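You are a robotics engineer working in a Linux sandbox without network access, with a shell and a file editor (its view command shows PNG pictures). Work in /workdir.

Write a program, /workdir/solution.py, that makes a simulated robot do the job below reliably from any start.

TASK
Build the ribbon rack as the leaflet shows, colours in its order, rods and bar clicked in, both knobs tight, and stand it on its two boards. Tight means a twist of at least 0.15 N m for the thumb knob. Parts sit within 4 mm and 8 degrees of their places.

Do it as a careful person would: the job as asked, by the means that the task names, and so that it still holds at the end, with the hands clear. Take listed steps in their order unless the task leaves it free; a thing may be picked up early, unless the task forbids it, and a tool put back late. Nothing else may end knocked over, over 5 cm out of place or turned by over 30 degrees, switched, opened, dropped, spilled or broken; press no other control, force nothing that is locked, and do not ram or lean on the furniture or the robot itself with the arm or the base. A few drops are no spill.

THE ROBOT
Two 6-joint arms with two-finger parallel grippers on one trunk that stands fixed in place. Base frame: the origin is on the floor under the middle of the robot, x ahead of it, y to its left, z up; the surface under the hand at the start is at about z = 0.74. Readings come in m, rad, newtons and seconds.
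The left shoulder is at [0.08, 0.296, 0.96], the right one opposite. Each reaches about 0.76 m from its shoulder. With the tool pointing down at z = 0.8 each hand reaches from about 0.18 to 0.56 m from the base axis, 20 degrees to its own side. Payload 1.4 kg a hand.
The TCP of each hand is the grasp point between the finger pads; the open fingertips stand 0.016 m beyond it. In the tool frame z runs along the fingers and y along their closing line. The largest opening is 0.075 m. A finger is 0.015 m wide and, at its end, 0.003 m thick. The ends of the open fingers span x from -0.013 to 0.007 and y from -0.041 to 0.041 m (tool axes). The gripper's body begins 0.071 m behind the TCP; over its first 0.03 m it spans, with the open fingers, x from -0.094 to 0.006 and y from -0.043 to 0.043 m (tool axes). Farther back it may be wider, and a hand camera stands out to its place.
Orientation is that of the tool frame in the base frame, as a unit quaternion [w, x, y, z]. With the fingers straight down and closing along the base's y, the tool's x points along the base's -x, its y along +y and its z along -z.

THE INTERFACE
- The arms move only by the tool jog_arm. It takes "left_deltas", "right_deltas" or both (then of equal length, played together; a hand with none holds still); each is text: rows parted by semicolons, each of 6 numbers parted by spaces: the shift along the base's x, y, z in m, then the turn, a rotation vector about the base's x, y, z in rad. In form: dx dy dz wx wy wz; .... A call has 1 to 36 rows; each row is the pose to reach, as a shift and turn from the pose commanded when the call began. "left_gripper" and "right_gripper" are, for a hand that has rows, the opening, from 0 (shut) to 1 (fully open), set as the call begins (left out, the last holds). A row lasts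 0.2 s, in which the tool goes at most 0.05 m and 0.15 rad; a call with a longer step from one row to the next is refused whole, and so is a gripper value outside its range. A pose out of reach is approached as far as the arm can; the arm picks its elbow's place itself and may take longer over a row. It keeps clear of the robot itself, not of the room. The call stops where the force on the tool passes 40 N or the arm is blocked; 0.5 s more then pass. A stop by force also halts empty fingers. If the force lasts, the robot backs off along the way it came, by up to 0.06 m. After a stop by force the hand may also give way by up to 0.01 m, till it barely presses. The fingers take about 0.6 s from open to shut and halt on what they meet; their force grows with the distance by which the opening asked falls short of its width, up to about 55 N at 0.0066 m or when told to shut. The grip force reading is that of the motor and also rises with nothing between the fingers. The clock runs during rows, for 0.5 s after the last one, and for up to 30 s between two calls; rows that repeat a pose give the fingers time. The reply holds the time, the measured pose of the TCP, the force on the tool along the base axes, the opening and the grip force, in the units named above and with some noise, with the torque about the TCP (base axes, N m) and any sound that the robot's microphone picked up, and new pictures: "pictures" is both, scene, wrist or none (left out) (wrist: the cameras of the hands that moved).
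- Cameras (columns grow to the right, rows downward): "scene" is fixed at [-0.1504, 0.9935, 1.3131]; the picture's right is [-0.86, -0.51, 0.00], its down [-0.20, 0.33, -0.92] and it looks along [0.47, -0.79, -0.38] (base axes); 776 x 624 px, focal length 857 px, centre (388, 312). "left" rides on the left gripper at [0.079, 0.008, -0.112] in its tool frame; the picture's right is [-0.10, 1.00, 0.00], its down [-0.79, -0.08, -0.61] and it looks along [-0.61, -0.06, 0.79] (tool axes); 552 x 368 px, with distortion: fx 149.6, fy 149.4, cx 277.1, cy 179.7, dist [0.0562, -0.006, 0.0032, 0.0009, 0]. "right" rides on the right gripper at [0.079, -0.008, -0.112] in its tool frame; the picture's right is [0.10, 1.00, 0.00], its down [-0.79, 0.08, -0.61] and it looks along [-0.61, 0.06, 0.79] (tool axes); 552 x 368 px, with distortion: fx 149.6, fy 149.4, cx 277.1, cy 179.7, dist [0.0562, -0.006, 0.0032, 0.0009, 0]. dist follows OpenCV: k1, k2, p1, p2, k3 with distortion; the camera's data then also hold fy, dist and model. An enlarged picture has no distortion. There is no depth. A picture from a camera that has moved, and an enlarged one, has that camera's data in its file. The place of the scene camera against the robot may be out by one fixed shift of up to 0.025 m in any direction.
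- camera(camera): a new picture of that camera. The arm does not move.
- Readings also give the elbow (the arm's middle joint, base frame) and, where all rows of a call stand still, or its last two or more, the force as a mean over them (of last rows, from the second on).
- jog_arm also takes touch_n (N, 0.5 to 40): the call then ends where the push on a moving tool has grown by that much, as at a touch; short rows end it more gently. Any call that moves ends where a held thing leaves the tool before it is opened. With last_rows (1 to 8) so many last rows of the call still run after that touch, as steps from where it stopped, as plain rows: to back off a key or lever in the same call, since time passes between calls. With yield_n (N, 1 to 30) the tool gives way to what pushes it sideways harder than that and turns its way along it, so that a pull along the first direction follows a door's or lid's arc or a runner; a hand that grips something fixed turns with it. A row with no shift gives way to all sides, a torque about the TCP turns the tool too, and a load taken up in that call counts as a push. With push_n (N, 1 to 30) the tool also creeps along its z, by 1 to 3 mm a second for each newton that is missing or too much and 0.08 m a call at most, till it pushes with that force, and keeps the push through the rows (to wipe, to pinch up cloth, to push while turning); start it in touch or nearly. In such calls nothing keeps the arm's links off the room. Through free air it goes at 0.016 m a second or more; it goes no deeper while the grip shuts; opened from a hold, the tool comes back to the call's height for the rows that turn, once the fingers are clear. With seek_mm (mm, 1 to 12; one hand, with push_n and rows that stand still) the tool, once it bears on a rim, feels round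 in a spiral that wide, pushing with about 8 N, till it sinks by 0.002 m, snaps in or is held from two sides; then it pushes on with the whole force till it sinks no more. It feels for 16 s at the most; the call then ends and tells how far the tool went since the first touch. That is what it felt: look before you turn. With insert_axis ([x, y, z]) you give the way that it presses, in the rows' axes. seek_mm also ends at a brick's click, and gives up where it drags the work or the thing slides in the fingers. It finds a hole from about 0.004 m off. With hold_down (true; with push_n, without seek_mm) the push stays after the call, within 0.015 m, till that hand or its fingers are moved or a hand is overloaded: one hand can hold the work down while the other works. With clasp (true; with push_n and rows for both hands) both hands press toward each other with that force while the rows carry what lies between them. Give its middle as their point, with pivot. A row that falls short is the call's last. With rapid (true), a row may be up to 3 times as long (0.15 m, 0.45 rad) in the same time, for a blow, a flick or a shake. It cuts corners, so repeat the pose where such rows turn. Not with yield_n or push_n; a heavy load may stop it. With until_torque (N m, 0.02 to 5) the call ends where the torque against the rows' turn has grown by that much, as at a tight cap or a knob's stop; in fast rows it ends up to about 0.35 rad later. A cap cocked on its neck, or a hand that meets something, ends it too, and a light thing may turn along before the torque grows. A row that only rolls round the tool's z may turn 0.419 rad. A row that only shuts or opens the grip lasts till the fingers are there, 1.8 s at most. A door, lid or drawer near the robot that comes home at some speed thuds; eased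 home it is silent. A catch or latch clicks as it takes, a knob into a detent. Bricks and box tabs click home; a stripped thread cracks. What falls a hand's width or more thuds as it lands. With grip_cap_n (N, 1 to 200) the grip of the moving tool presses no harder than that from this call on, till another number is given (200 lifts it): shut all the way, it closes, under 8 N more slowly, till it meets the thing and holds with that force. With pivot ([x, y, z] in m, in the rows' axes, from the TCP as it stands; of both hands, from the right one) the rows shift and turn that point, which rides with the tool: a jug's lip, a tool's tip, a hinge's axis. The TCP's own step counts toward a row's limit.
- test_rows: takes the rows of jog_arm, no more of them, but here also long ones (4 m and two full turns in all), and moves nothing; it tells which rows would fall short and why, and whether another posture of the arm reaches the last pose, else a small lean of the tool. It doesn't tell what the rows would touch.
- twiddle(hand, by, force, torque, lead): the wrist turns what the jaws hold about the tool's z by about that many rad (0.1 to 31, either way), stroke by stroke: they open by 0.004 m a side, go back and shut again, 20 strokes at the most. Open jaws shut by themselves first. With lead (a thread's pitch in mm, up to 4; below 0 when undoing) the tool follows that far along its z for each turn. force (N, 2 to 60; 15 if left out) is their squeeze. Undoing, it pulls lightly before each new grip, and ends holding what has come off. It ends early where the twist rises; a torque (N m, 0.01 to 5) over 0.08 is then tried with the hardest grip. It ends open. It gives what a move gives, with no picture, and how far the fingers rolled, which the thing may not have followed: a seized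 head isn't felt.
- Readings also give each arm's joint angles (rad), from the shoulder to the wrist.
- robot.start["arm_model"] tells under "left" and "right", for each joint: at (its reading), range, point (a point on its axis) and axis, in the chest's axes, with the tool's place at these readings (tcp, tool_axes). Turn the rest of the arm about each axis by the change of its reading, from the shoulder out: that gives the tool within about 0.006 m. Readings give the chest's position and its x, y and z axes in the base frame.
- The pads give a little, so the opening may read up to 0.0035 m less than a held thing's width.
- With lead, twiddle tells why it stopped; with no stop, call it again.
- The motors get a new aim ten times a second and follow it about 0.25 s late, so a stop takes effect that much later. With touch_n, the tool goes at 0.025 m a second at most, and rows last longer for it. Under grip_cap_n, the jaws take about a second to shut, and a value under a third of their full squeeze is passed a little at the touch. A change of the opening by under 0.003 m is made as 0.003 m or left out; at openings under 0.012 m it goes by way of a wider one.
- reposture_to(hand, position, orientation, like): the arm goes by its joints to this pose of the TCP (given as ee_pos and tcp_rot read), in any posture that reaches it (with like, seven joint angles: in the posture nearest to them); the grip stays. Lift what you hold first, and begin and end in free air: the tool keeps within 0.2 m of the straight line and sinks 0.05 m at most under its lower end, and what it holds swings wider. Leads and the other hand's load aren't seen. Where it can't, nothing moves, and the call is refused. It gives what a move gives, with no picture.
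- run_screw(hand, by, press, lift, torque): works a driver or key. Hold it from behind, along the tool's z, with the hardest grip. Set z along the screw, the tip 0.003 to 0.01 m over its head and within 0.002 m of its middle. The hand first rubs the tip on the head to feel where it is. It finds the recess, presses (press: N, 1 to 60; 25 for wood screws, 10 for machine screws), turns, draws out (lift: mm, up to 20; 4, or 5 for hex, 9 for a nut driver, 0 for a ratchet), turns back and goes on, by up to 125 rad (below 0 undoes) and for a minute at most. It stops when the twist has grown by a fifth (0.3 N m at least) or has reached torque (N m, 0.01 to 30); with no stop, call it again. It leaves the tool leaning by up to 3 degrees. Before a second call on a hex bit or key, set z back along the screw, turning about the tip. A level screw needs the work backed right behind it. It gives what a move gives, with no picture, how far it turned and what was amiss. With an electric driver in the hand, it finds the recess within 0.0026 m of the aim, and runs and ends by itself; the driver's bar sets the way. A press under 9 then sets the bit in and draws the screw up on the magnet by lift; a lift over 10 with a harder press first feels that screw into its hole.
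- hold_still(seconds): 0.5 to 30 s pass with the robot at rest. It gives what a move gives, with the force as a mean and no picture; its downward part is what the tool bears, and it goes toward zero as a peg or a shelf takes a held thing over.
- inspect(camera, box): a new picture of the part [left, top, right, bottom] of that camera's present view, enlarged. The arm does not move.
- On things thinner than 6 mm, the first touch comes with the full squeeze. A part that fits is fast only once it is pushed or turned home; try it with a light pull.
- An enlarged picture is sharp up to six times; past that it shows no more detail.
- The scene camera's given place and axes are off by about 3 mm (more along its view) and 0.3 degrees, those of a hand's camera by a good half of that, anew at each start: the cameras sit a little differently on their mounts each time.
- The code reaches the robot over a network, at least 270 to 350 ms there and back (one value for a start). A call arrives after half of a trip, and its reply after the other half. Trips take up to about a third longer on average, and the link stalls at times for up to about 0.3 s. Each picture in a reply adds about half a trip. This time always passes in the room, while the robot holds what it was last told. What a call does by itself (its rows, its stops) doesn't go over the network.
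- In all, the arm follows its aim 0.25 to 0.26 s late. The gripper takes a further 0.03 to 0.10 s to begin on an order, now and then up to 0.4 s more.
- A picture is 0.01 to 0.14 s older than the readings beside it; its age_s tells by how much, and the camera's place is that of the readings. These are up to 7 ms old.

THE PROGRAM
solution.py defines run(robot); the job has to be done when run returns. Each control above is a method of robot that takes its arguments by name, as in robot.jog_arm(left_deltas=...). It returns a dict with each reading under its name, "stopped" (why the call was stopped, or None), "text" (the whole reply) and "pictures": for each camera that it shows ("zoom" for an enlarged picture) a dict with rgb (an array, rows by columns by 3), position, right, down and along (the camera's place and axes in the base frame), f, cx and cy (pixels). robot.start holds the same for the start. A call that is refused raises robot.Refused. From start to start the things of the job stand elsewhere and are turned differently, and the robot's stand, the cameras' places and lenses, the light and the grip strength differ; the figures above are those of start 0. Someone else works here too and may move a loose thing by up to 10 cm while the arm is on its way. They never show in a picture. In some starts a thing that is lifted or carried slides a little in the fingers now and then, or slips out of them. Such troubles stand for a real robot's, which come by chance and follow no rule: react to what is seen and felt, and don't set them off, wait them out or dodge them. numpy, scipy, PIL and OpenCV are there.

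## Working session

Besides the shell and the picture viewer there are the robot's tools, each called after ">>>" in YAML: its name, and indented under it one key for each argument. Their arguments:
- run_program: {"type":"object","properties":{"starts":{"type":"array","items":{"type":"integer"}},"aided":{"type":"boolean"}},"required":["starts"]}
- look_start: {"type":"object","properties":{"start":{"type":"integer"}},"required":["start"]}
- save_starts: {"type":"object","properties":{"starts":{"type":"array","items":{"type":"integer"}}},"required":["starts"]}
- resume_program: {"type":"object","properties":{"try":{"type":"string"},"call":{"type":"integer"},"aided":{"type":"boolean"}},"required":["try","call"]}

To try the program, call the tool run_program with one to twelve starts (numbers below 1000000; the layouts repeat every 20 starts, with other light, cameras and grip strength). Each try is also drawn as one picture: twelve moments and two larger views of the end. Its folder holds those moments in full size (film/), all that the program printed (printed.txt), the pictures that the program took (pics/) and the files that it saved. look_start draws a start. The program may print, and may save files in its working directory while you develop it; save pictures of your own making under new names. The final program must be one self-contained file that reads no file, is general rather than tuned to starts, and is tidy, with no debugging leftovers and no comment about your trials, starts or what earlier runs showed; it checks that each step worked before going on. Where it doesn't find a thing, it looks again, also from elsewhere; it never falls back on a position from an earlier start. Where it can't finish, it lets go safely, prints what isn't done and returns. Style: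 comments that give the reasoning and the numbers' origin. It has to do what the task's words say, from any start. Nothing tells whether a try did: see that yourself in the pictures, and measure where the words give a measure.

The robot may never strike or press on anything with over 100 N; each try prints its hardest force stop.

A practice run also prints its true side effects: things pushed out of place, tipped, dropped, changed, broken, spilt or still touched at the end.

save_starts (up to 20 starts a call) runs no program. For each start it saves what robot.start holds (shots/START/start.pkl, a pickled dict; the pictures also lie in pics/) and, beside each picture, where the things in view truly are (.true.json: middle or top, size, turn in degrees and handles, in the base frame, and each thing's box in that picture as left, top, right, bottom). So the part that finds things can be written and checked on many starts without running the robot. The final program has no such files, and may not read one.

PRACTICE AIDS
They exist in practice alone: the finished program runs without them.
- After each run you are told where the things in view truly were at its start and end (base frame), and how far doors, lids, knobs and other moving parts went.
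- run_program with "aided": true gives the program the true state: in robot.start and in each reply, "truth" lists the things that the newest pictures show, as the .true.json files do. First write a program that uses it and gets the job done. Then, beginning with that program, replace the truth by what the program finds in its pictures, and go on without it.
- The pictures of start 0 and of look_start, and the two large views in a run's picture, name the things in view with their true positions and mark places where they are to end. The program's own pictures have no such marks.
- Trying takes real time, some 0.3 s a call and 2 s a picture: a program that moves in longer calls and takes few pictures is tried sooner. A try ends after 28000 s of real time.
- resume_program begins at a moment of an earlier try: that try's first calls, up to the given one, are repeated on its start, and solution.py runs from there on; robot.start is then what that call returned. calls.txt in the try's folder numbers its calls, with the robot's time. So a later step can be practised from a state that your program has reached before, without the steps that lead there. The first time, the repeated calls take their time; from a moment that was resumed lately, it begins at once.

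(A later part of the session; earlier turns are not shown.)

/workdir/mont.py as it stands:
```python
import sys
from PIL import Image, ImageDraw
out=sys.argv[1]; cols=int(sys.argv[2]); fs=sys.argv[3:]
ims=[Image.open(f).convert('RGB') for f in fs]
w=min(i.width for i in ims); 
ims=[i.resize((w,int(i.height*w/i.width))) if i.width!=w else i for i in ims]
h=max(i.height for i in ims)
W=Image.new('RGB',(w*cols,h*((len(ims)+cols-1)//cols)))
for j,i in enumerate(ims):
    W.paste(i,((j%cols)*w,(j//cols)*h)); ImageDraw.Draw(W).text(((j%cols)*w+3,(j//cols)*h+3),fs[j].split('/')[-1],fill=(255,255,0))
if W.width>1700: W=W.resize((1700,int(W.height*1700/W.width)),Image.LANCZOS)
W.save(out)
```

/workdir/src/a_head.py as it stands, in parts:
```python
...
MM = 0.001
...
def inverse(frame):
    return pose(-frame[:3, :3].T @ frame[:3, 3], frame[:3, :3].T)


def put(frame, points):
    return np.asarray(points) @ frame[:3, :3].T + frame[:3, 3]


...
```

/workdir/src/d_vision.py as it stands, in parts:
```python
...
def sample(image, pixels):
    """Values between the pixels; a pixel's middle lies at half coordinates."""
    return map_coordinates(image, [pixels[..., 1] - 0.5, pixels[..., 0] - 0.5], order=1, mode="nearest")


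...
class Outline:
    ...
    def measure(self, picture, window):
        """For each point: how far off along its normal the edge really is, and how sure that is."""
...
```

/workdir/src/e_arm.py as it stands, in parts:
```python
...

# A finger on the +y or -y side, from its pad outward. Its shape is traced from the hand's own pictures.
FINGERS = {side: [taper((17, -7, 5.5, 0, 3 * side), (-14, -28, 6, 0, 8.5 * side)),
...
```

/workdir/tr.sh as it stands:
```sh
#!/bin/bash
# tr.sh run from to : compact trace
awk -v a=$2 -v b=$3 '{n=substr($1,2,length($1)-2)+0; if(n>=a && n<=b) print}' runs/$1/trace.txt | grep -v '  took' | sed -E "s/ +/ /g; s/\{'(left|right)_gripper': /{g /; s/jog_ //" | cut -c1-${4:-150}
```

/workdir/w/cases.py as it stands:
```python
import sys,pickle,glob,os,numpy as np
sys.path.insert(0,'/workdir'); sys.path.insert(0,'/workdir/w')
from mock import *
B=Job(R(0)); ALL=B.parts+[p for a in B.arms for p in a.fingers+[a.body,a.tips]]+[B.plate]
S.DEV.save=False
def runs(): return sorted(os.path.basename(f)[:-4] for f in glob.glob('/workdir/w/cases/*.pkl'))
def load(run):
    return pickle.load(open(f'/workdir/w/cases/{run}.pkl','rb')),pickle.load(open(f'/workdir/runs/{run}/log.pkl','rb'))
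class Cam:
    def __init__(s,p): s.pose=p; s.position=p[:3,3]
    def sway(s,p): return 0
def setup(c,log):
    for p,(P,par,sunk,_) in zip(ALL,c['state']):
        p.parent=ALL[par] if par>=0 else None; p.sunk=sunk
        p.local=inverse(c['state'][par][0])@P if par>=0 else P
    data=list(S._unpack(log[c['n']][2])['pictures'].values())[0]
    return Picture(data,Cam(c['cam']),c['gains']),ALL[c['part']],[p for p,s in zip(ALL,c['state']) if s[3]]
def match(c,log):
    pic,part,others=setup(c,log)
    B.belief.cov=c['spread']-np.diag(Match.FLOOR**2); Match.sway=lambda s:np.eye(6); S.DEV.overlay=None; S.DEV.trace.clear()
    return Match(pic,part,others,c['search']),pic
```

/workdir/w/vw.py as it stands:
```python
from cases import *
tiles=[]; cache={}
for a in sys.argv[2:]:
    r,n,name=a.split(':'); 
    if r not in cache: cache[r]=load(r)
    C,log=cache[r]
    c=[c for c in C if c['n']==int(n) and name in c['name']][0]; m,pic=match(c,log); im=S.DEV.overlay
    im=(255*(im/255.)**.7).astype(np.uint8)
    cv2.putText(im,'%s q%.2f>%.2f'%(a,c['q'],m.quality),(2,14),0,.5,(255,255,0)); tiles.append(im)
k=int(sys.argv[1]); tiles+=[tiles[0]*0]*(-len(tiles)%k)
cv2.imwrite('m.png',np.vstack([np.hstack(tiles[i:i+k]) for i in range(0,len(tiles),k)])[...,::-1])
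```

```bash
cd /workdir && ./tr.sh 024_start1 0 110 170 | grep -v "choose teal" | cut -c1-190 | awk 'NR<75 || /=====|MISHAP|find|choose/' | head -120
```

```text
[0] ===== finding_the_parts t 0 cpu 0
[1] ~ l 6r [ -5.5 87.6 -15.3] 12.3° {g 1.0} -> [299.7 218.5 990.4] F [0. 0. 0.] w 75.0 t2 
[2] match fingertips q 0.93 n 58 s 1.9 mm [-2.2 1.7 -0.4] deg [0. 0.2 0.2] f 642
[3] ~ r 6r [-54.9 -47.3 31.5] 12.1° {g 1.0} -> [ 299.7 -220.7 988.4] F [-0. -1. 0.] w 75.0 t5 
[4] match fingertips q 0.99 n 57 s 1.2 mm [ 0.8 0.4 -1.8] deg [ 0.1 -0.1 0.1] f 642
[6] match teal board q 0.37 n 370 s 1.3 mm [ 7.7 -10.1 -8.3] deg [-0.6 3.1 -3.2] f 711
[6] match teal board q 0.99 n 369 s 1.3 mm [ 8.7 -11.3 -9.6] deg [-0.4 3. -3. ] f 711
[7] match red roll q 0.93 n 161 s 0.5 mm [-1.9 0.9 -0.2] deg [-0.1 0.1 0. ] f 920
[8] match orange roll q 0.96 n 107 s 0.6 mm [ 2. -1.1 -0.3] deg [ 0. 0.2 -0.1] f 899
[9] match yellow roll q 0.93 n 215 s 0.2 mm [-2.5 1.6 -0. ] deg [-0. 0. -0.] f 906
[10] match green roll q 0.95 n 136 s 0.3 mm [-9.2 5. -0.1] deg [-0. -0. -0.1] f 901
[11] match purple roll q 0.95 n 169 s 0.2 mm [-6.1 2.3 0. ] deg [0. 0. 0.] f 905
[12] match blue roll q 0.93 n 216 s 0.3 mm [-2.7 4.1 0.1] deg [-0. 0. -0.] f 897
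[13] match pink roll q 0.96 n 129 s 0.1 mm [0.4 0.4 0.1] deg [ 0. 0. -0.] f 903
[14] match black roll q 0.34 n 79 s 0.3 mm [ -0.2 -11.8 0.1] deg [ 0. -0. -0.] f 919
[15] match black roll q 0.72 n 66 s 0.5 mm [ 5.7 -8. -0. ] deg [ 0.1 -0. -0.1] f 905
[17] match teal board q 0.98 n 204 s 1.5 mm [-6.2 8.7 7.6] deg [ 3.1 0.2 -2.5] f 798
[18] match closing board q 0.95 n 247 s 1.0 mm [ 1.1 -0.7 -1.2] deg [ 0.2 0.2 -0.3] f 514
[18] match closing board q 0.34 n 235 s 0.9 mm [ 1. -0.7 -1. ] deg [ 0.2 0.2 -0.3] f 514
[19] match rod q 0.93 n 146 s 0.4 mm [-4.1 0.8 -0.1] deg [ 0.4 0.1 -0. ] f 899
[20] match rod q 0.21 n 165 s 3.6 mm [-15.5 -4. 3.6] deg [-2.6 1.1 0.1] f 865
[21] match guide bar unseen 0
[22] match guide bar unseen 0
[23] match knob q 1.00 n 91 s 0.4 mm [ 1.5 -1.1 0.8] deg [0.1 0. 0. ] f 904
[24] match knob q 0.96 n 88 s 0.4 mm [ 3.6 -2.3 -0.1] deg [ 0.1 -0. 0. ] f 918
[24] find guide bar
[25] ~ l 10r [-7.7 1.9 -2. ] 3.4° -> [291.5 221.5 988.6] F [ 1. 0. -0.] w 75.0 t21 
[27] match guide bar unseen 0
[28] match guide bar unseen 2
[29] ~ r 10r [-0.8 4.6 0.4] 3.6° -> [ 299. -217.3 989.3] F [-1. -0. -0.] w 75.0 t26 
[31] match guide bar unseen 0
[32] match guide bar unseen 0
[33] ~ l 16r [ 82.6 -166.1 -1.9] 1.0° -> [372.4 59.4 986.8] F [-1. 2. 0.] w 75.0 t32 
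[35] match guide bar unseen 0
[36] match guide bar unseen 0
[37] ~ l 22r [-102.1 378.9 -18.6] 3.4° {g 1.0} -> [273. 432.9 969.3] F [-0. -1. -1.] w 75.0 t38 
[38] ~ r 16r [ 79.9 167.9 1.8] 1.0° -> [381.7 -48.6 992.9] F [-0. -0. -2.] w 75.0 t43 
[40] match guide bar unseen 0
[41] match guide bar unseen 0
[42] ~ l 12r [-20.4 -78.3 20.8] 0.8° -> [252.9 355.4 988.1] F [0. 0. 1.] w 75.0 t48 
[44] match guide bar unseen 0
[45] match guide bar q 0.52 n 182 s 2.7 mm [ 2.1 -3.9 13.5] deg [ 1.6 1.4 -0.2] f 974
[46] ~ r 20r [-117. -307.8 -2.9] 2.6° -> [ 262.8 -355.4 987.2] F [ 0. 0. -0.] w 75.0 t54 
[48] match guide bar q 0.33 n 189 s 1.6 mm [ -4. 12.3 -10. ] deg [ 1.2 0.4 -0.4] f 955
[49] match guide bar unseen 0
[50] ~ l 19r [ 3.2 -300.2 -0.9] 3.3° -> [253.9 57. 988. ] F [ 0. 0. -0.] w 75.0 t61 
[52] match guide bar unseen 0
[53] match guide bar unseen 0
[54] ~ l 22r [ 17.2 378.4 -19.9] 3.9° {g 1.0} -> [271.9 433.9 967.9] F [ 0. 0. -0.] w 75.0 t68 
[55] ~ r 20r [ -4.6 308.5 2.5] 3.2° -> [256.8 -49.2 993.4] F [ 0. -0. -1.] w 75.0 t72 
[57] match guide bar unseen 0
[58] match guide bar q 0.70 n 37 s 1.8 mm [ -8.4 10.5 -18.2] deg [-0.8 -0.3 0.1] f 949
[58] find rod
[59] ~ l 16r [ 19.2 -212.2 20.4] 2.5° -> [290.6 223.2 989.6] F [-0. -0. -0.] w 75.0 t78 
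[61] match rod q 0.78 n 114 s 0.9 mm [-12.8 21. -0.8] deg [-0.5 -0.2 -0. ] f 919
[61] ===== laying_the_teal_board t 78 cpu 6
[62] ~ r 30r [ 218.1 -41.6 -202.8] 23.7° {g 0.987} -> [474.2 -89.5 786.6] F [ 0. 0. -1.] w 75.0 t88 
[63] match teal board q 0.82 n 315 s 2.0 mm [-4.6 6.3 3.5] deg [ 0.2 -0.3 0.3] f 327
[64] ~ r 14r [-4.2 6.6 5. ] 0.7° -> [472.6 -81.8 794. ] F [ 1. 0. -0.] w 75.0 t93 
[65] ~ r 15r [ -1.2 -0.6 -30.8] 0.2° {'touch_n': 6} -> [469.4 -82.1 762.7] F [-0. 0. -0.] w 75.0 t97 
[66] match teal board q 0.83 n 329 s 1.5 mm [ 0.1 -1. -0.1] deg [ 0.1 -0.2 -0.1] f 309
[67] ~ r 14r [ 0.9 -1.4 -0.1] 0.3° {'touch_n': 6} -> [471. -83.6 763. ] F [-0. -0. -0.] w 75.0 t102 
[68] ~ r 1r [0. 0. 0.] 0.0° {g 0.0} -> [471.2 -83.7 762.9] F [-1. 0. 0.] w 57.1 t103 
[69] ~ r 7r [ 0.3 0.1 25. ] 0.1° -> [467.9 -85.4 781.5] F [-0. -0. -1.] w 57.1 t106 
[70] match teal board q 0.84 n 297 s 0.4 mm [ 0.1 -0.1 -0.4] deg [ 0.1 -0. -0.1] f 301
[71] ~ r 24r [-154. 36.9 -1. ] 6.0° -> [315.7 -48.7 784.9] F [-0. -0. -2.] w 57.1 t113 
[72] match teal board q 0.86 n 298 s 0.1 mm [-0. 0. -0.1] deg [-0. -0. -0.] f 301
[73] ~ r 21r [ 1. 1.3 -25.1] 0.1° {'touch_n': 4} -> [317.3 -46.1 763.7] F [-0. 0. 1.] w 57.1 t117 stopped in row 15 (right hand): the force on the tool changed by as much
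[74] ~ r 4r [-1.3 -1.3 -1.9] 0.4° -> [317.3 -46.2 763.6] F [ 1. -0. -0.] w 57.1 t119 
[75] ~ r 4r [1.3 1.2 1.8] 0.4° -> [317.4 -46.1 763.7] F [-1. -1. 1.] w 57.1 t121 
[76] ~ r 1r [0. 0. 0.] 0.0° {g 0.933} -> [317.9 -45.4 763. ] F [-0. 0. -1.] w 70.1 t122 
[77] ~ r 5r [ 0.6 1. 19.3] 0.4° -> [317.6 -45.4 779.5] F [0. 1. 0.] w 70.1 t124 
[78] match teal board q 0.64 n 311 s 1.4 mm [1.7 1.4 1.1] deg [ 0.2 0.4 -0.1] f 315
[79] ~ r 24r [ -32. -387.1 188. ] 30.2° {g 1.0} -> [ 284.7 -431.6 972.1] F [ 0. 0. -1.] w 75.0 t131 
[97] ===== clicking_the_guide_bar_into_the_bar_hole t 178 cpu 11
[97] choose guide bar -inf
[97] choose guide bar -inf
[97] choose guide bar -inf
[97] choose guide bar -inf
[97] choose guide bar -inf
[97] choose guide bar -inf
[97] choose guide bar -inf
[97] choose guide bar -inf
[97] choose guide bar -inf
[97] choose guide bar -inf
[97] choose guide bar -inf
[97] choose guide bar -inf
[97] choose guide bar -inf
[97] choose guide bar -inf
[97] choose guide bar -inf
[97] choose guide bar -inf
[97] choose guide bar -inf
[97] choose guide bar -inf
[97] choose guide bar -inf
[97] choose guide bar -inf
[97] choose guide bar -inf
[97] choose guide bar -inf
[97] choose guide bar -inf
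[97] choose guide bar -inf
[97] choose guide bar -inf
[97] choose guide bar -inf
[97] choose guide bar -inf
[97] choose guide bar -inf
[97] choose guide bar -inf
[97] choose guide bar -inf
[97] choose guide bar -inf
[97] choose guide bar -inf
[97] choose guide bar -inf
[97] choose guide bar -inf
[97] choose guide bar -inf
[97] choose guide bar -inf
[97] choose guide bar -inf
[97] choose guide bar -inf
[97] choose guide bar -inf
[97] choose guide bar -inf
[97] choose guide bar -inf
[97] choose guide bar -inf
[97] choose guide bar -inf
[97] choose guide bar -inf
[97] choose guide bar -inf
```

```bash
cd /workdir && ls runs/024_start1/pics | head -30 | tr '\n' ' '; python mont.py w/m.png 3 runs/024_start1/pics/005_left.png runs/024_start1/v014.jpg runs/024_start1/v015.jpg runs/024_start1/pics/016_right.png runs/024_start1/v019.jpg runs/024_start1/v020.jpg runs/024_start1/v058.jpg runs/024_start1/v061.jpg runs/024_start1/v078.jpg
```

```text
000_left.json 000_left.png 000_right.json 000_right.png 000_scene.json 000_scene.png 002_zoom.json 002_zoom.png 004_zoom.json 004_zoom.png 005_left.json 005_left.png 007_zoom.json 007_zoom.png 008_zoom.json 008_zoom.png 009_zoom.json 009_zoom.png 010_zoom.json 010_zoom.png 011_zoom.json 011_zoom.png 012_zoom.json 012_zoom.png 013_zoom.json 013_zoom.png 014_zoom.json 014_zoom.png 016_zoom.json 016_zoom.png Traceback (most recent call last):
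  File "/workdir/mont.py", line 4, in <module>
    ims=[Image.open(f).convert('RGB') for f in fs]
         ~~~~~~~~~~^^^
    fp = builtins.open(filename, "rb")
FileNotFoundError: [Errno 2] No such file or directory: 'runs/024_start1/pics/016_right.png'
```

```bash
cd /workdir && cat > w/pic.py <<'E'
# pic.py cols run:n ... -> w/m.png (raw picture of call n from the log; with 'v' suffix the overlay)
import sys,pickle,cv2,numpy as np
logs={}; tiles=[]
for a in sys.argv[2:]:
    r,n=a.split(':')
    if n.endswith('v'): im=cv2.imread(f'/workdir/runs/{r}/v{int(n[:-1]):03d}.jpg')
    else:
        if r not in logs: logs[r]=pickle.load(open(f'/workdir/runs/{r}/log.pkl','rb'))
        im=cv2.imdecode(np.frombuffer(list(logs[r][int(n)][2]['pictures'].values())[0]['rgb'],np.uint8),1)[...,::-1].copy()
    im=cv2.resize(im,(552,368)); cv2.putText(im,a,(2,14),0,.5,(0,255,255)); tiles.append(im)
k=int(sys.argv[1]); tiles+=[tiles[0]*0]*(-len(tiles)%k)
cv2.imwrite('/workdir/w/m.png',np.vstack([np.hstack(tiles[i:i+k]) for i in range(0,len(tiles),k)]))
E
python w/pic.py 3 024_start1:{5,14v,15v,16,19v,20v,58v,61v,78v}
```

```text
(no output)
```

View /workdir/w/m.png

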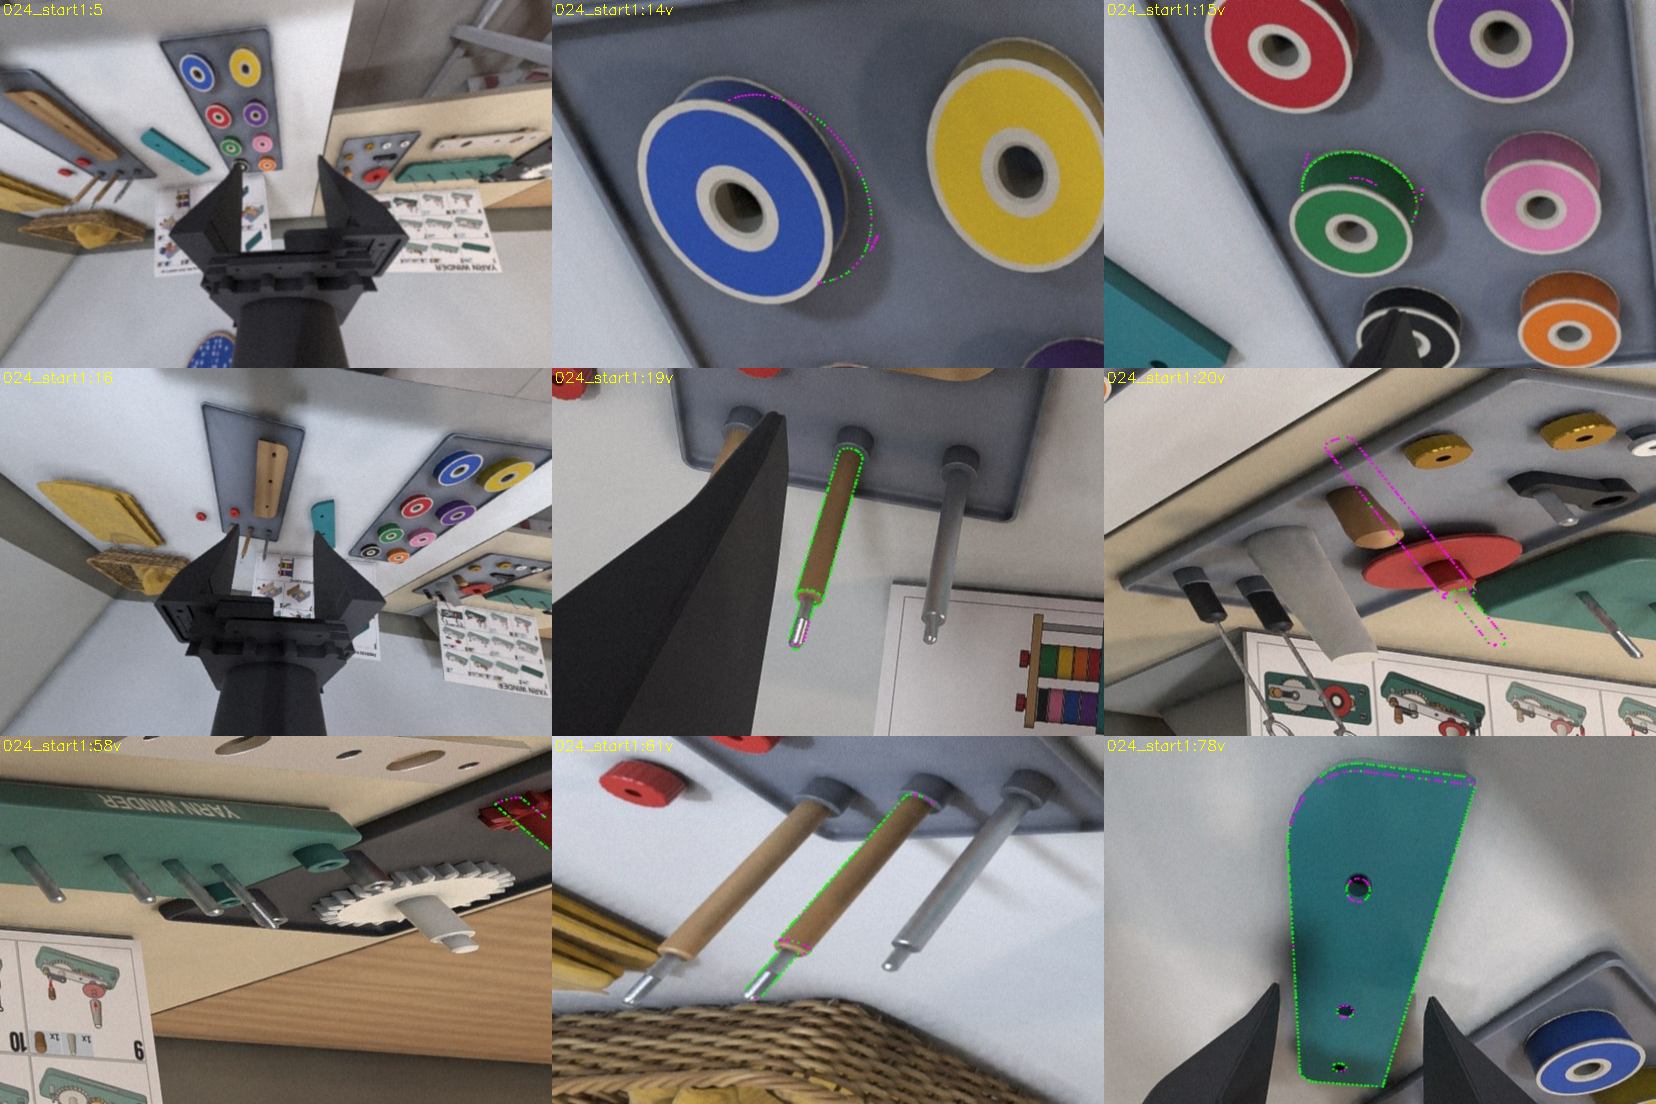

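```bash
cd /workdir && (for r in 024_start1 024_start3 024_start7; do python w/dump.py $r; done) > w/d1.txt 2>&1 & cd /workdir; (for r in 024_start8 024_start18 024_start5; do python w/dump.py $r; done); wait; cat w/d1.txt; cd w; cat > teal.py <<'E'
from cases import *
import collections
D=collections.defaultdict(list)
for r in runs():
    if not r.startswith('024'): continue
    C,log=load(r)
    for c in C:
        if c['name']==sys.argv[1] and c['count']>=10 and c['search'] is None and .45<c['q']<.75:
            m,pic=match(c,log); o=m.outline; part=ALL[c['part']]
            off,sure=o.measure(pic,2)
            loc=put(inverse(m.pose),o.points['at'])
            ringp=np.abs(loc[:,2]-13*MM)<.2*MM
            own=o.points['paint']==part.paint
            cat={'ring':own&ringp&o.points['border']&(np.abs(loc[:,0]+3*MM)<6*MM),'inner':own&~o.points['border'],'other':~own}
            cat['border']=own&o.points['border']&~cat['ring']
            print(r,c['n'],'q%.2f'%m.quality,*['%s w%.2f unsure%.2f off%.2f'%(k,o.worth[v].sum(),o.worth[v&(sure<=.25)].sum(),o.worth[v&(sure>.25)&~m.hits].sum()) for k,v in cat.items()],sep=' | ')
E
python teal.py "teal board" | head -50
```

```text
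024_start8 laying_the_teal_board the teal board cannot be reached
024_start8 24
While clicking the guide bar into the bar hole: the guide bar lies oddly in the fingers.
024_start18 putting_a_knob_on_the_far_rod diverged at 392: inspect vs jog_arm
024_start18 357
While putting on the red roll: the red roll is not where it was.
024_start5 364
024_start1 clicking_the_guide_bar_into_the_bar_hole the guide bar cannot be reached
024_start1 49
While putting on the green roll: the green roll is not where it was.
024_start3 392
While putting on the yellow roll: the yellow roll is not where it was.
024_start7 360
024_start1 | 78 | q0.64 | ring w0.53 unsure0.09 off0.19 | inner w0.02 unsure0.02 off0.00 | other w0.00 unsure0.00 off0.00 | border w0.45 unsure0.03 off0.02
024_start18 | 30 | q0.69 | ring w0.63 unsure0.14 off0.05 | inner w0.00 unsure0.00 off0.00 | other w0.00 unsure0.00 off0.00 | border w0.37 unsure0.12 off0.00
024_start18 | 36 | q0.68 | ring w0.64 unsure0.17 off0.02 | inner w0.00 unsure0.00 off0.00 | other w0.00 unsure0.00 off0.00 | border w0.36 unsure0.13 off0.00
024_start18 | 172 | q0.74 | ring w0.02 unsure0.00 off0.02 | inner w0.03 unsure0.00 off0.00 | other w0.67 unsure0.04 off0.07 | border w0.28 unsure0.12 off0.00
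024_start18 | 176 | q0.75 | ring w0.04 unsure0.00 off0.04 | inner w0.04 unsure0.00 off0.00 | other w0.60 unsure0.05 off0.03 | border w0.33 unsure0.13 off0.01
024_start18 | 179 | q0.69 | ring w0.02 unsure0.01 off0.01 | inner w0.03 unsure0.00 off0.00 | other w0.67 unsure0.06 off0.10 | border w0.28 unsure0.13 off0.00
024_start18 | 185 | q0.69 | ring w0.01 unsure0.00 off0.01 | inner w0.03 unsure0.00 off0.00 | other w0.67 unsure0.06 off0.10 | border w0.28 unsure0.12 off0.01
024_start18 | 200 | q0.67 | ring w0.00 unsure0.00 off0.00 | inner w0.01 unsure0.00 off0.00 | other w0.78 unsure0.04 off0.16 | border w0.21 unsure0.12 off0.01
024_start18 | 202 | q0.67 | ring w0.00 unsure0.00 off0.00 | inner w0.01 unsure0.00 off0.00 | other w0.79 unsure0.08 off0.12 | border w0.20 unsure0.11 off0.01
024_start18 | 208 | q0.69 | ring w0.00 unsure0.00 off0.00 | inner w0.01 unsure0.00 off0.00 | other w0.81 unsure0.11 off0.11 | border w0.17 unsure0.08 off0.01
024_start18 | 219 | q0.71 | ring w0.00 unsure0.00 off0.00 | inner w0.04 unsure0.00 off0.00 | other w0.65 unsure0.07 off0.07 | border w0.31 unsure0.13 off0.02
024_start18 | 224 | q0.67 | ring w0.04 unsure0.00 off0.02 | inner w0.04 unsure0.00 off0.00 | other w0.60 unsure0.09 off0.07 | border w0.32 unsure0.15 off0.00
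024_start18 | 227 | q0.71 | ring w0.02 unsure0.00 off0.02 | inner w0.04 unsure0.00 off0.00 | other w0.62 unsure0.06 off0.05 | border w0.32 unsure0.15 off0.00
024_start18 | 236 | q0.68 | ring w0.00 unsure0.00 off0.00 | inner w0.04 unsure0.00 off0.00 | other w0.67 unsure0.06 off0.12 | border w0.29 unsure0.13 off0.00
024_start18 | 247 | q0.70 | ring w0.00 unsure0.00 off0.00 | inner w0.02 unsure0.00 off0.00 | other w0.80 unsure0.04 off0.16 | border w0.18 unsure0.10 off0.00
024_start18 | 252 | q0.71 | ring w0.00 unsure0.00 off0.00 | inner w0.01 unsure0.00 off0.00 | other w0.82 unsure0.07 off0.12 | border w0.17 unsure0.09 off0.00
024_start18 | 254 | q0.72 | ring w0.00 unsure0.00 off0.00 | inner w0.01 unsure0.00 off0.00 | other w0.82 unsure0.10 off0.09 | border w0.18 unsure0.08 off0.00
024_start18 | 263 | q0.68 | ring w0.00 unsure0.00 off0.00 | inner w0.01 unsure0.00 off0.00 | other w0.81 unsure0.05 off0.17 | border w0.17 unsure0.08 off0.01
024_start18 | 274 | q0.63 | ring w0.03 unsure0.00 off0.03 | inner w0.04 unsure0.00 off0.00 | other w0.64 unsure0.09 off0.10 | border w0.30 unsure0.15 off0.00
024_start18 | 279 | q0.72 | ring w0.02 unsure0.00 off0.00 | inner w0.04 unsure0.00 off0.00 | other w0.59 unsure0.05 off0.07 | border w0.35 unsure0.15 off0.00
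024_start18 | 282 | q0.72 | ring w0.03 unsure0.00 off0.02 | inner w0.04 unsure0.00 off0.00 | other w0.62 unsure0.08 off0.03 | border w0.31 unsure0.15 off0.01
024_start18 | 289 | q0.64 | ring w0.02 unsure0.00 off0.02 | inner w0.04 unsure0.01 off0.00 | other w0.63 unsure0.06 off0.12 | border w0.31 unsure0.15 off0.01
024_start18 | 304 | q0.73 | ring w0.03 unsure0.00 off0.03 | inner w0.02 unsure0.00 off0.00 | other w0.75 unsure0.03 off0.11 | border w0.20 unsure0.10 off0.00
024_start18 | 310 | q0.69 | ring w0.03 unsure0.01 off0.02 | inner w0.02 unsure0.00 off0.00 | other w0.73 unsure0.04 off0.14 | border w0.22 unsure0.09 off0.01
024_start18 | 312 | q0.67 | ring w0.03 unsure0.01 off0.02 | inner w0.02 unsure0.00 off0.00 | other w0.73 unsure0.06 off0.14 | border w0.22 unsure0.10 off0.01
024_start18 | 329 | q0.66 | ring w0.02 unsure0.00 off0.02 | inner w0.04 unsure0.00 off0.00 | other w0.63 unsure0.03 off0.14 | border w0.32 unsure0.14 off0.00
024_start18 | 333 | q0.74 | ring w0.02 unsure0.00 off0.01 | inner w0.05 unsure0.01 off0.00 | other w0.58 unsure0.03 off0.06 | border w0.35 unsure0.14 off0.00
024_start18 | 335 | q0.70 | ring w0.02 unsure0.00 off0.02 | inner w0.05 unsure0.01 off0.00 | other w0.58 unsure0.02 off0.08 | border w0.35 unsure0.16 off0.01
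024_start18 | 342 | q0.58 | ring w0.00 unsure0.00 off0.00 | inner w0.04 unsure0.01 off0.00 | other w0.60 unsure0.03 off0.19 | border w0.36 unsure0.16 off0.04
024_start18 | 343 | q0.58 | ring w0.03 unsure0.00 off0.03 | inner w0.04 unsure0.00 off0.00 | other w0.60 unsure0.06 off0.17 | border w0.32 unsure0.14 off0.01
024_start18 | 344 | q0.63 | ring w0.00 unsure0.00 off0.00 | inner w0.04 unsure0.01 off0.00 | other w0.58 unsure0.03 off0.12 | border w0.38 unsure0.18 off0.03
024_start18 | 371 | q0.73 | ring w0.00 unsure0.00 off0.00 | inner w0.00 unsure0.00 off0.00 | other w0.92 unsure0.04 off0.21 | border w0.07 unsure0.01 off0.00
024_start18 | 414 | q0.73 | ring w0.00 unsure0.00 off0.00 | inner w0.02 unsure0.00 off0.00 | other w0.72 unsure0.02 off0.17 | border w0.25 unsure0.09 off0.00
024_start18 | 423 | q0.73 | ring w0.00 unsure0.00 off0.00 | inner w0.03 unsure0.01 off0.00 | other w0.63 unsure0.02 off0.04 | border w0.33 unsure0.19 off0.01
024_start3 | 168 | q0.73 | ring w0.00 unsure0.00 off0.00 | inner w0.01 unsure0.01 off0.00 | other w0.63 unsure0.03 off0.06 | border w0.36 unsure0.11 off0.07
024_start3 | 192 | q0.70 | ring w0.01 unsure0.00 off0.00 | inner w0.03 unsure0.00 off0.00 | other w0.67 unsure0.04 off0.09 | border w0.28 unsure0.16 off0.01
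024_start3 | 196 | q0.65 | ring w0.01 unsure0.00 off0.01 | inner w0.04 unsure0.00 off0.00 | other w0.63 unsure0.06 off0.08 | border w0.32 unsure0.18 off0.01
024_start3 | 198 | q0.70 | ring w0.02 unsure0.00 off0.02 | inner w0.04 unsure0.00 off0.00 | other w0.60 unsure0.03 off0.08 | border w0.34 unsure0.18 off0.00
024_start3 | 205 | q0.64 | ring w0.00 unsure0.00 off0.00 | inner w0.04 unsure0.00 off0.00 | other w0.64 unsure0.03 off0.13 | border w0.32 unsure0.18 off0.02
024_start3 | 244 | q0.65 | ring w0.01 unsure0.00 off0.00 | inner w0.03 unsure0.01 off0.00 | other w0.66 unsure0.04 off0.12 | border w0.29 unsure0.17 off0.01
024_start3 | 248 | q0.65 | ring w0.02 unsure0.00 off0.01 | inner w0.04 unsure0.00 off0.00 | other w0.65 unsure0.08 off0.08 | border w0.29 unsure0.17 off0.00
024_start3 | 250 | q0.67 | ring w0.03 unsure0.00 off0.02 | inner w0.04 unsure0.01 off0.00 | other w0.62 unsure0.05 off0.08 | border w0.31 unsure0.18 off0.00
024_start3 | 256 | q0.65 | ring w0.03 unsure0.00 off0.01 | inner w0.04 unsure0.00 off0.00 | other w0.66 unsure0.04 off0.13 | border w0.28 unsure0.17 off0.00
024_start3 | 267 | q0.72 | ring w0.01 unsure0.01 off0.00 | inner w0.02 unsure0.00 off0.00 | other w0.76 unsure0.08 off0.11 | border w0.22 unsure0.08 off0.01
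024_start3 | 271 | q0.71 | ring w0.03 unsure0.00 off0.03 | inner w0.02 unsure0.00 off0.00 | other w0.72 unsure0.09 off0.10 | border w0.23 unsure0.06 off0.01
024_start3 | 274 | q0.72 | ring w0.02 unsure0.01 off0.01 | inner w0.02 unsure0.00 off0.00 | other w0.74 unsure0.08 off0.09 | border w0.22 unsure0.07 off0.01
024_start3 | 282 | q0.69 | ring w0.00 unsure0.00 off0.00 | inner w0.02 unsure0.00 off0.00 | other w0.77 unsure0.09 off0.13 | border w0.21 unsure0.07 off0.01
024_start3 | 293 | q0.73 | ring w0.00 unsure0.00 off0.00 | inner w0.01 unsure0.00 off0.00 | other w0.77 unsure0.05 off0.10 | border w0.22 unsure0.12 off0.00
024_start3 | 294 | q0.74 | ring w0.06 unsure0.00 off0.00 | inner w0.01 unsure0.00 off0.00 | other w0.64 unsure0.02 off0.09 | border w0.29 unsure0.14 off0.00
024_start3 | 297 | q0.74 | ring w0.00 unsure0.00 off0.00 | inner w0.01 unsure0.00 off0.00 | other w0.73 unsure0.02 off0.10 | border w0.26 unsure0.14 off0.00Traceback (most recent call last):
  File "/workdir/w/teal.py", line 16, in <module>
    print(r,c['n'],'q%.2f'%m.quality,*['%s w%.2f unsure%.2f off%.2f'%(k,o.worth[v].sum(),o.worth[v&(sure<=.25)].sum(),o.worth[v&(sure>.25)&~m.hits].sum()) for k,v in cat.items()],sep=' | ')
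    ~~~~~^^^^^^^^^^^^^^^^^^^^^^^^^^^^^^^^^^^^^^^^^^^^^^^^^^^^^^^^^^^^^^^^^^^^^^^^^^^^^^^^^^^^^^^^^^^^^^^^^^^^^^^^^^^^^^^^^^^^^^^^^^^^^^^^^^^^^^^^^^^^^^^^^^^^^^^^^^^^^^^^^^^^^^^^^^^^^^^^^^^^
BrokenPipeError: [Errno 32] Broken pipe
```

```bash
cd /workdir/w; python vw.py 3 024_start18:342:teal 024_start18:343:teal 024_start3:205:teal 024_start18:36:teal 024_start18:200:teal 024_start3:256:teal; cat > teal2.py <<'E'
from cases import *
for r,n in (('024_start18',342),('024_start18',343),('024_start3',205),('024_start18',36),('024_start3',256),('024_start1',78)):
    C,log=load(r); c=[c for c in C if c['n']==n and 'teal' in c['name']][0]
    m,pic=match(c,log); o=m.outline; off,sure=o.measure(pic,2)
    k=(o.points['paint']=='teal')&o.points['border']&(sure<=.25)
    ins=o.pixels[k]-2.5*o.normals[k]; out=o.pixels[k]+2.5*o.normals[k]
    f=lambda p:[np.percentile(sample(pic.hsv[...,i],p)/(pic.white if i==2 else 1),[15,50,85]) for i in range(3)]
    print(r,n,k.sum(),'in',*f(ins),'out',*f(out))
E
python teal2.py
```

```text
024_start18 342 80 in [157.3  163.69 169.77] [0.18 0.19 0.21] [0.33 0.38 0.41] out [39.71 46.9  59.83] [0.07 0.11 0.15] [0.35 0.38 0.42]
024_start18 343 69 in [156.49 165.21 171.8 ] [0.17 0.19 0.21] [0.34 0.38 0.42] out [42.15 48.48 60.81] [0.07 0.1  0.14] [0.36 0.4  0.42]
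024_start3 205 88 in [164.39 166.75 168.95] [0.19 0.21 0.23] [0.48 0.49 0.51] out [45.82 53.73 73.28] [0.03 0.06 0.11] [0.56 0.62 0.71]
024_start18 36 42 in [172.39 177.01 185.49] [0.17 0.19 0.57] [0.41 0.43 0.53] out [ 45.51 182.12 229.69] [0.01 0.04 0.58] [0.41 0.8  0.98]
024_start3 256 80 in [160.87 166.2  168.39] [0.2  0.22 0.23] [0.47 0.49 0.51] out [46.22 51.26 68.98] [0.04 0.05 0.13] [0.53 0.62 0.67]
024_start1 78 15 in [185.53 186.16 186.98] [0.55 0.6  0.64] [0.24 0.57 0.65] out [186.98 188.55 189.9 ] [0.34 0.45 0.59] [0.1  0.57 0.65]
```

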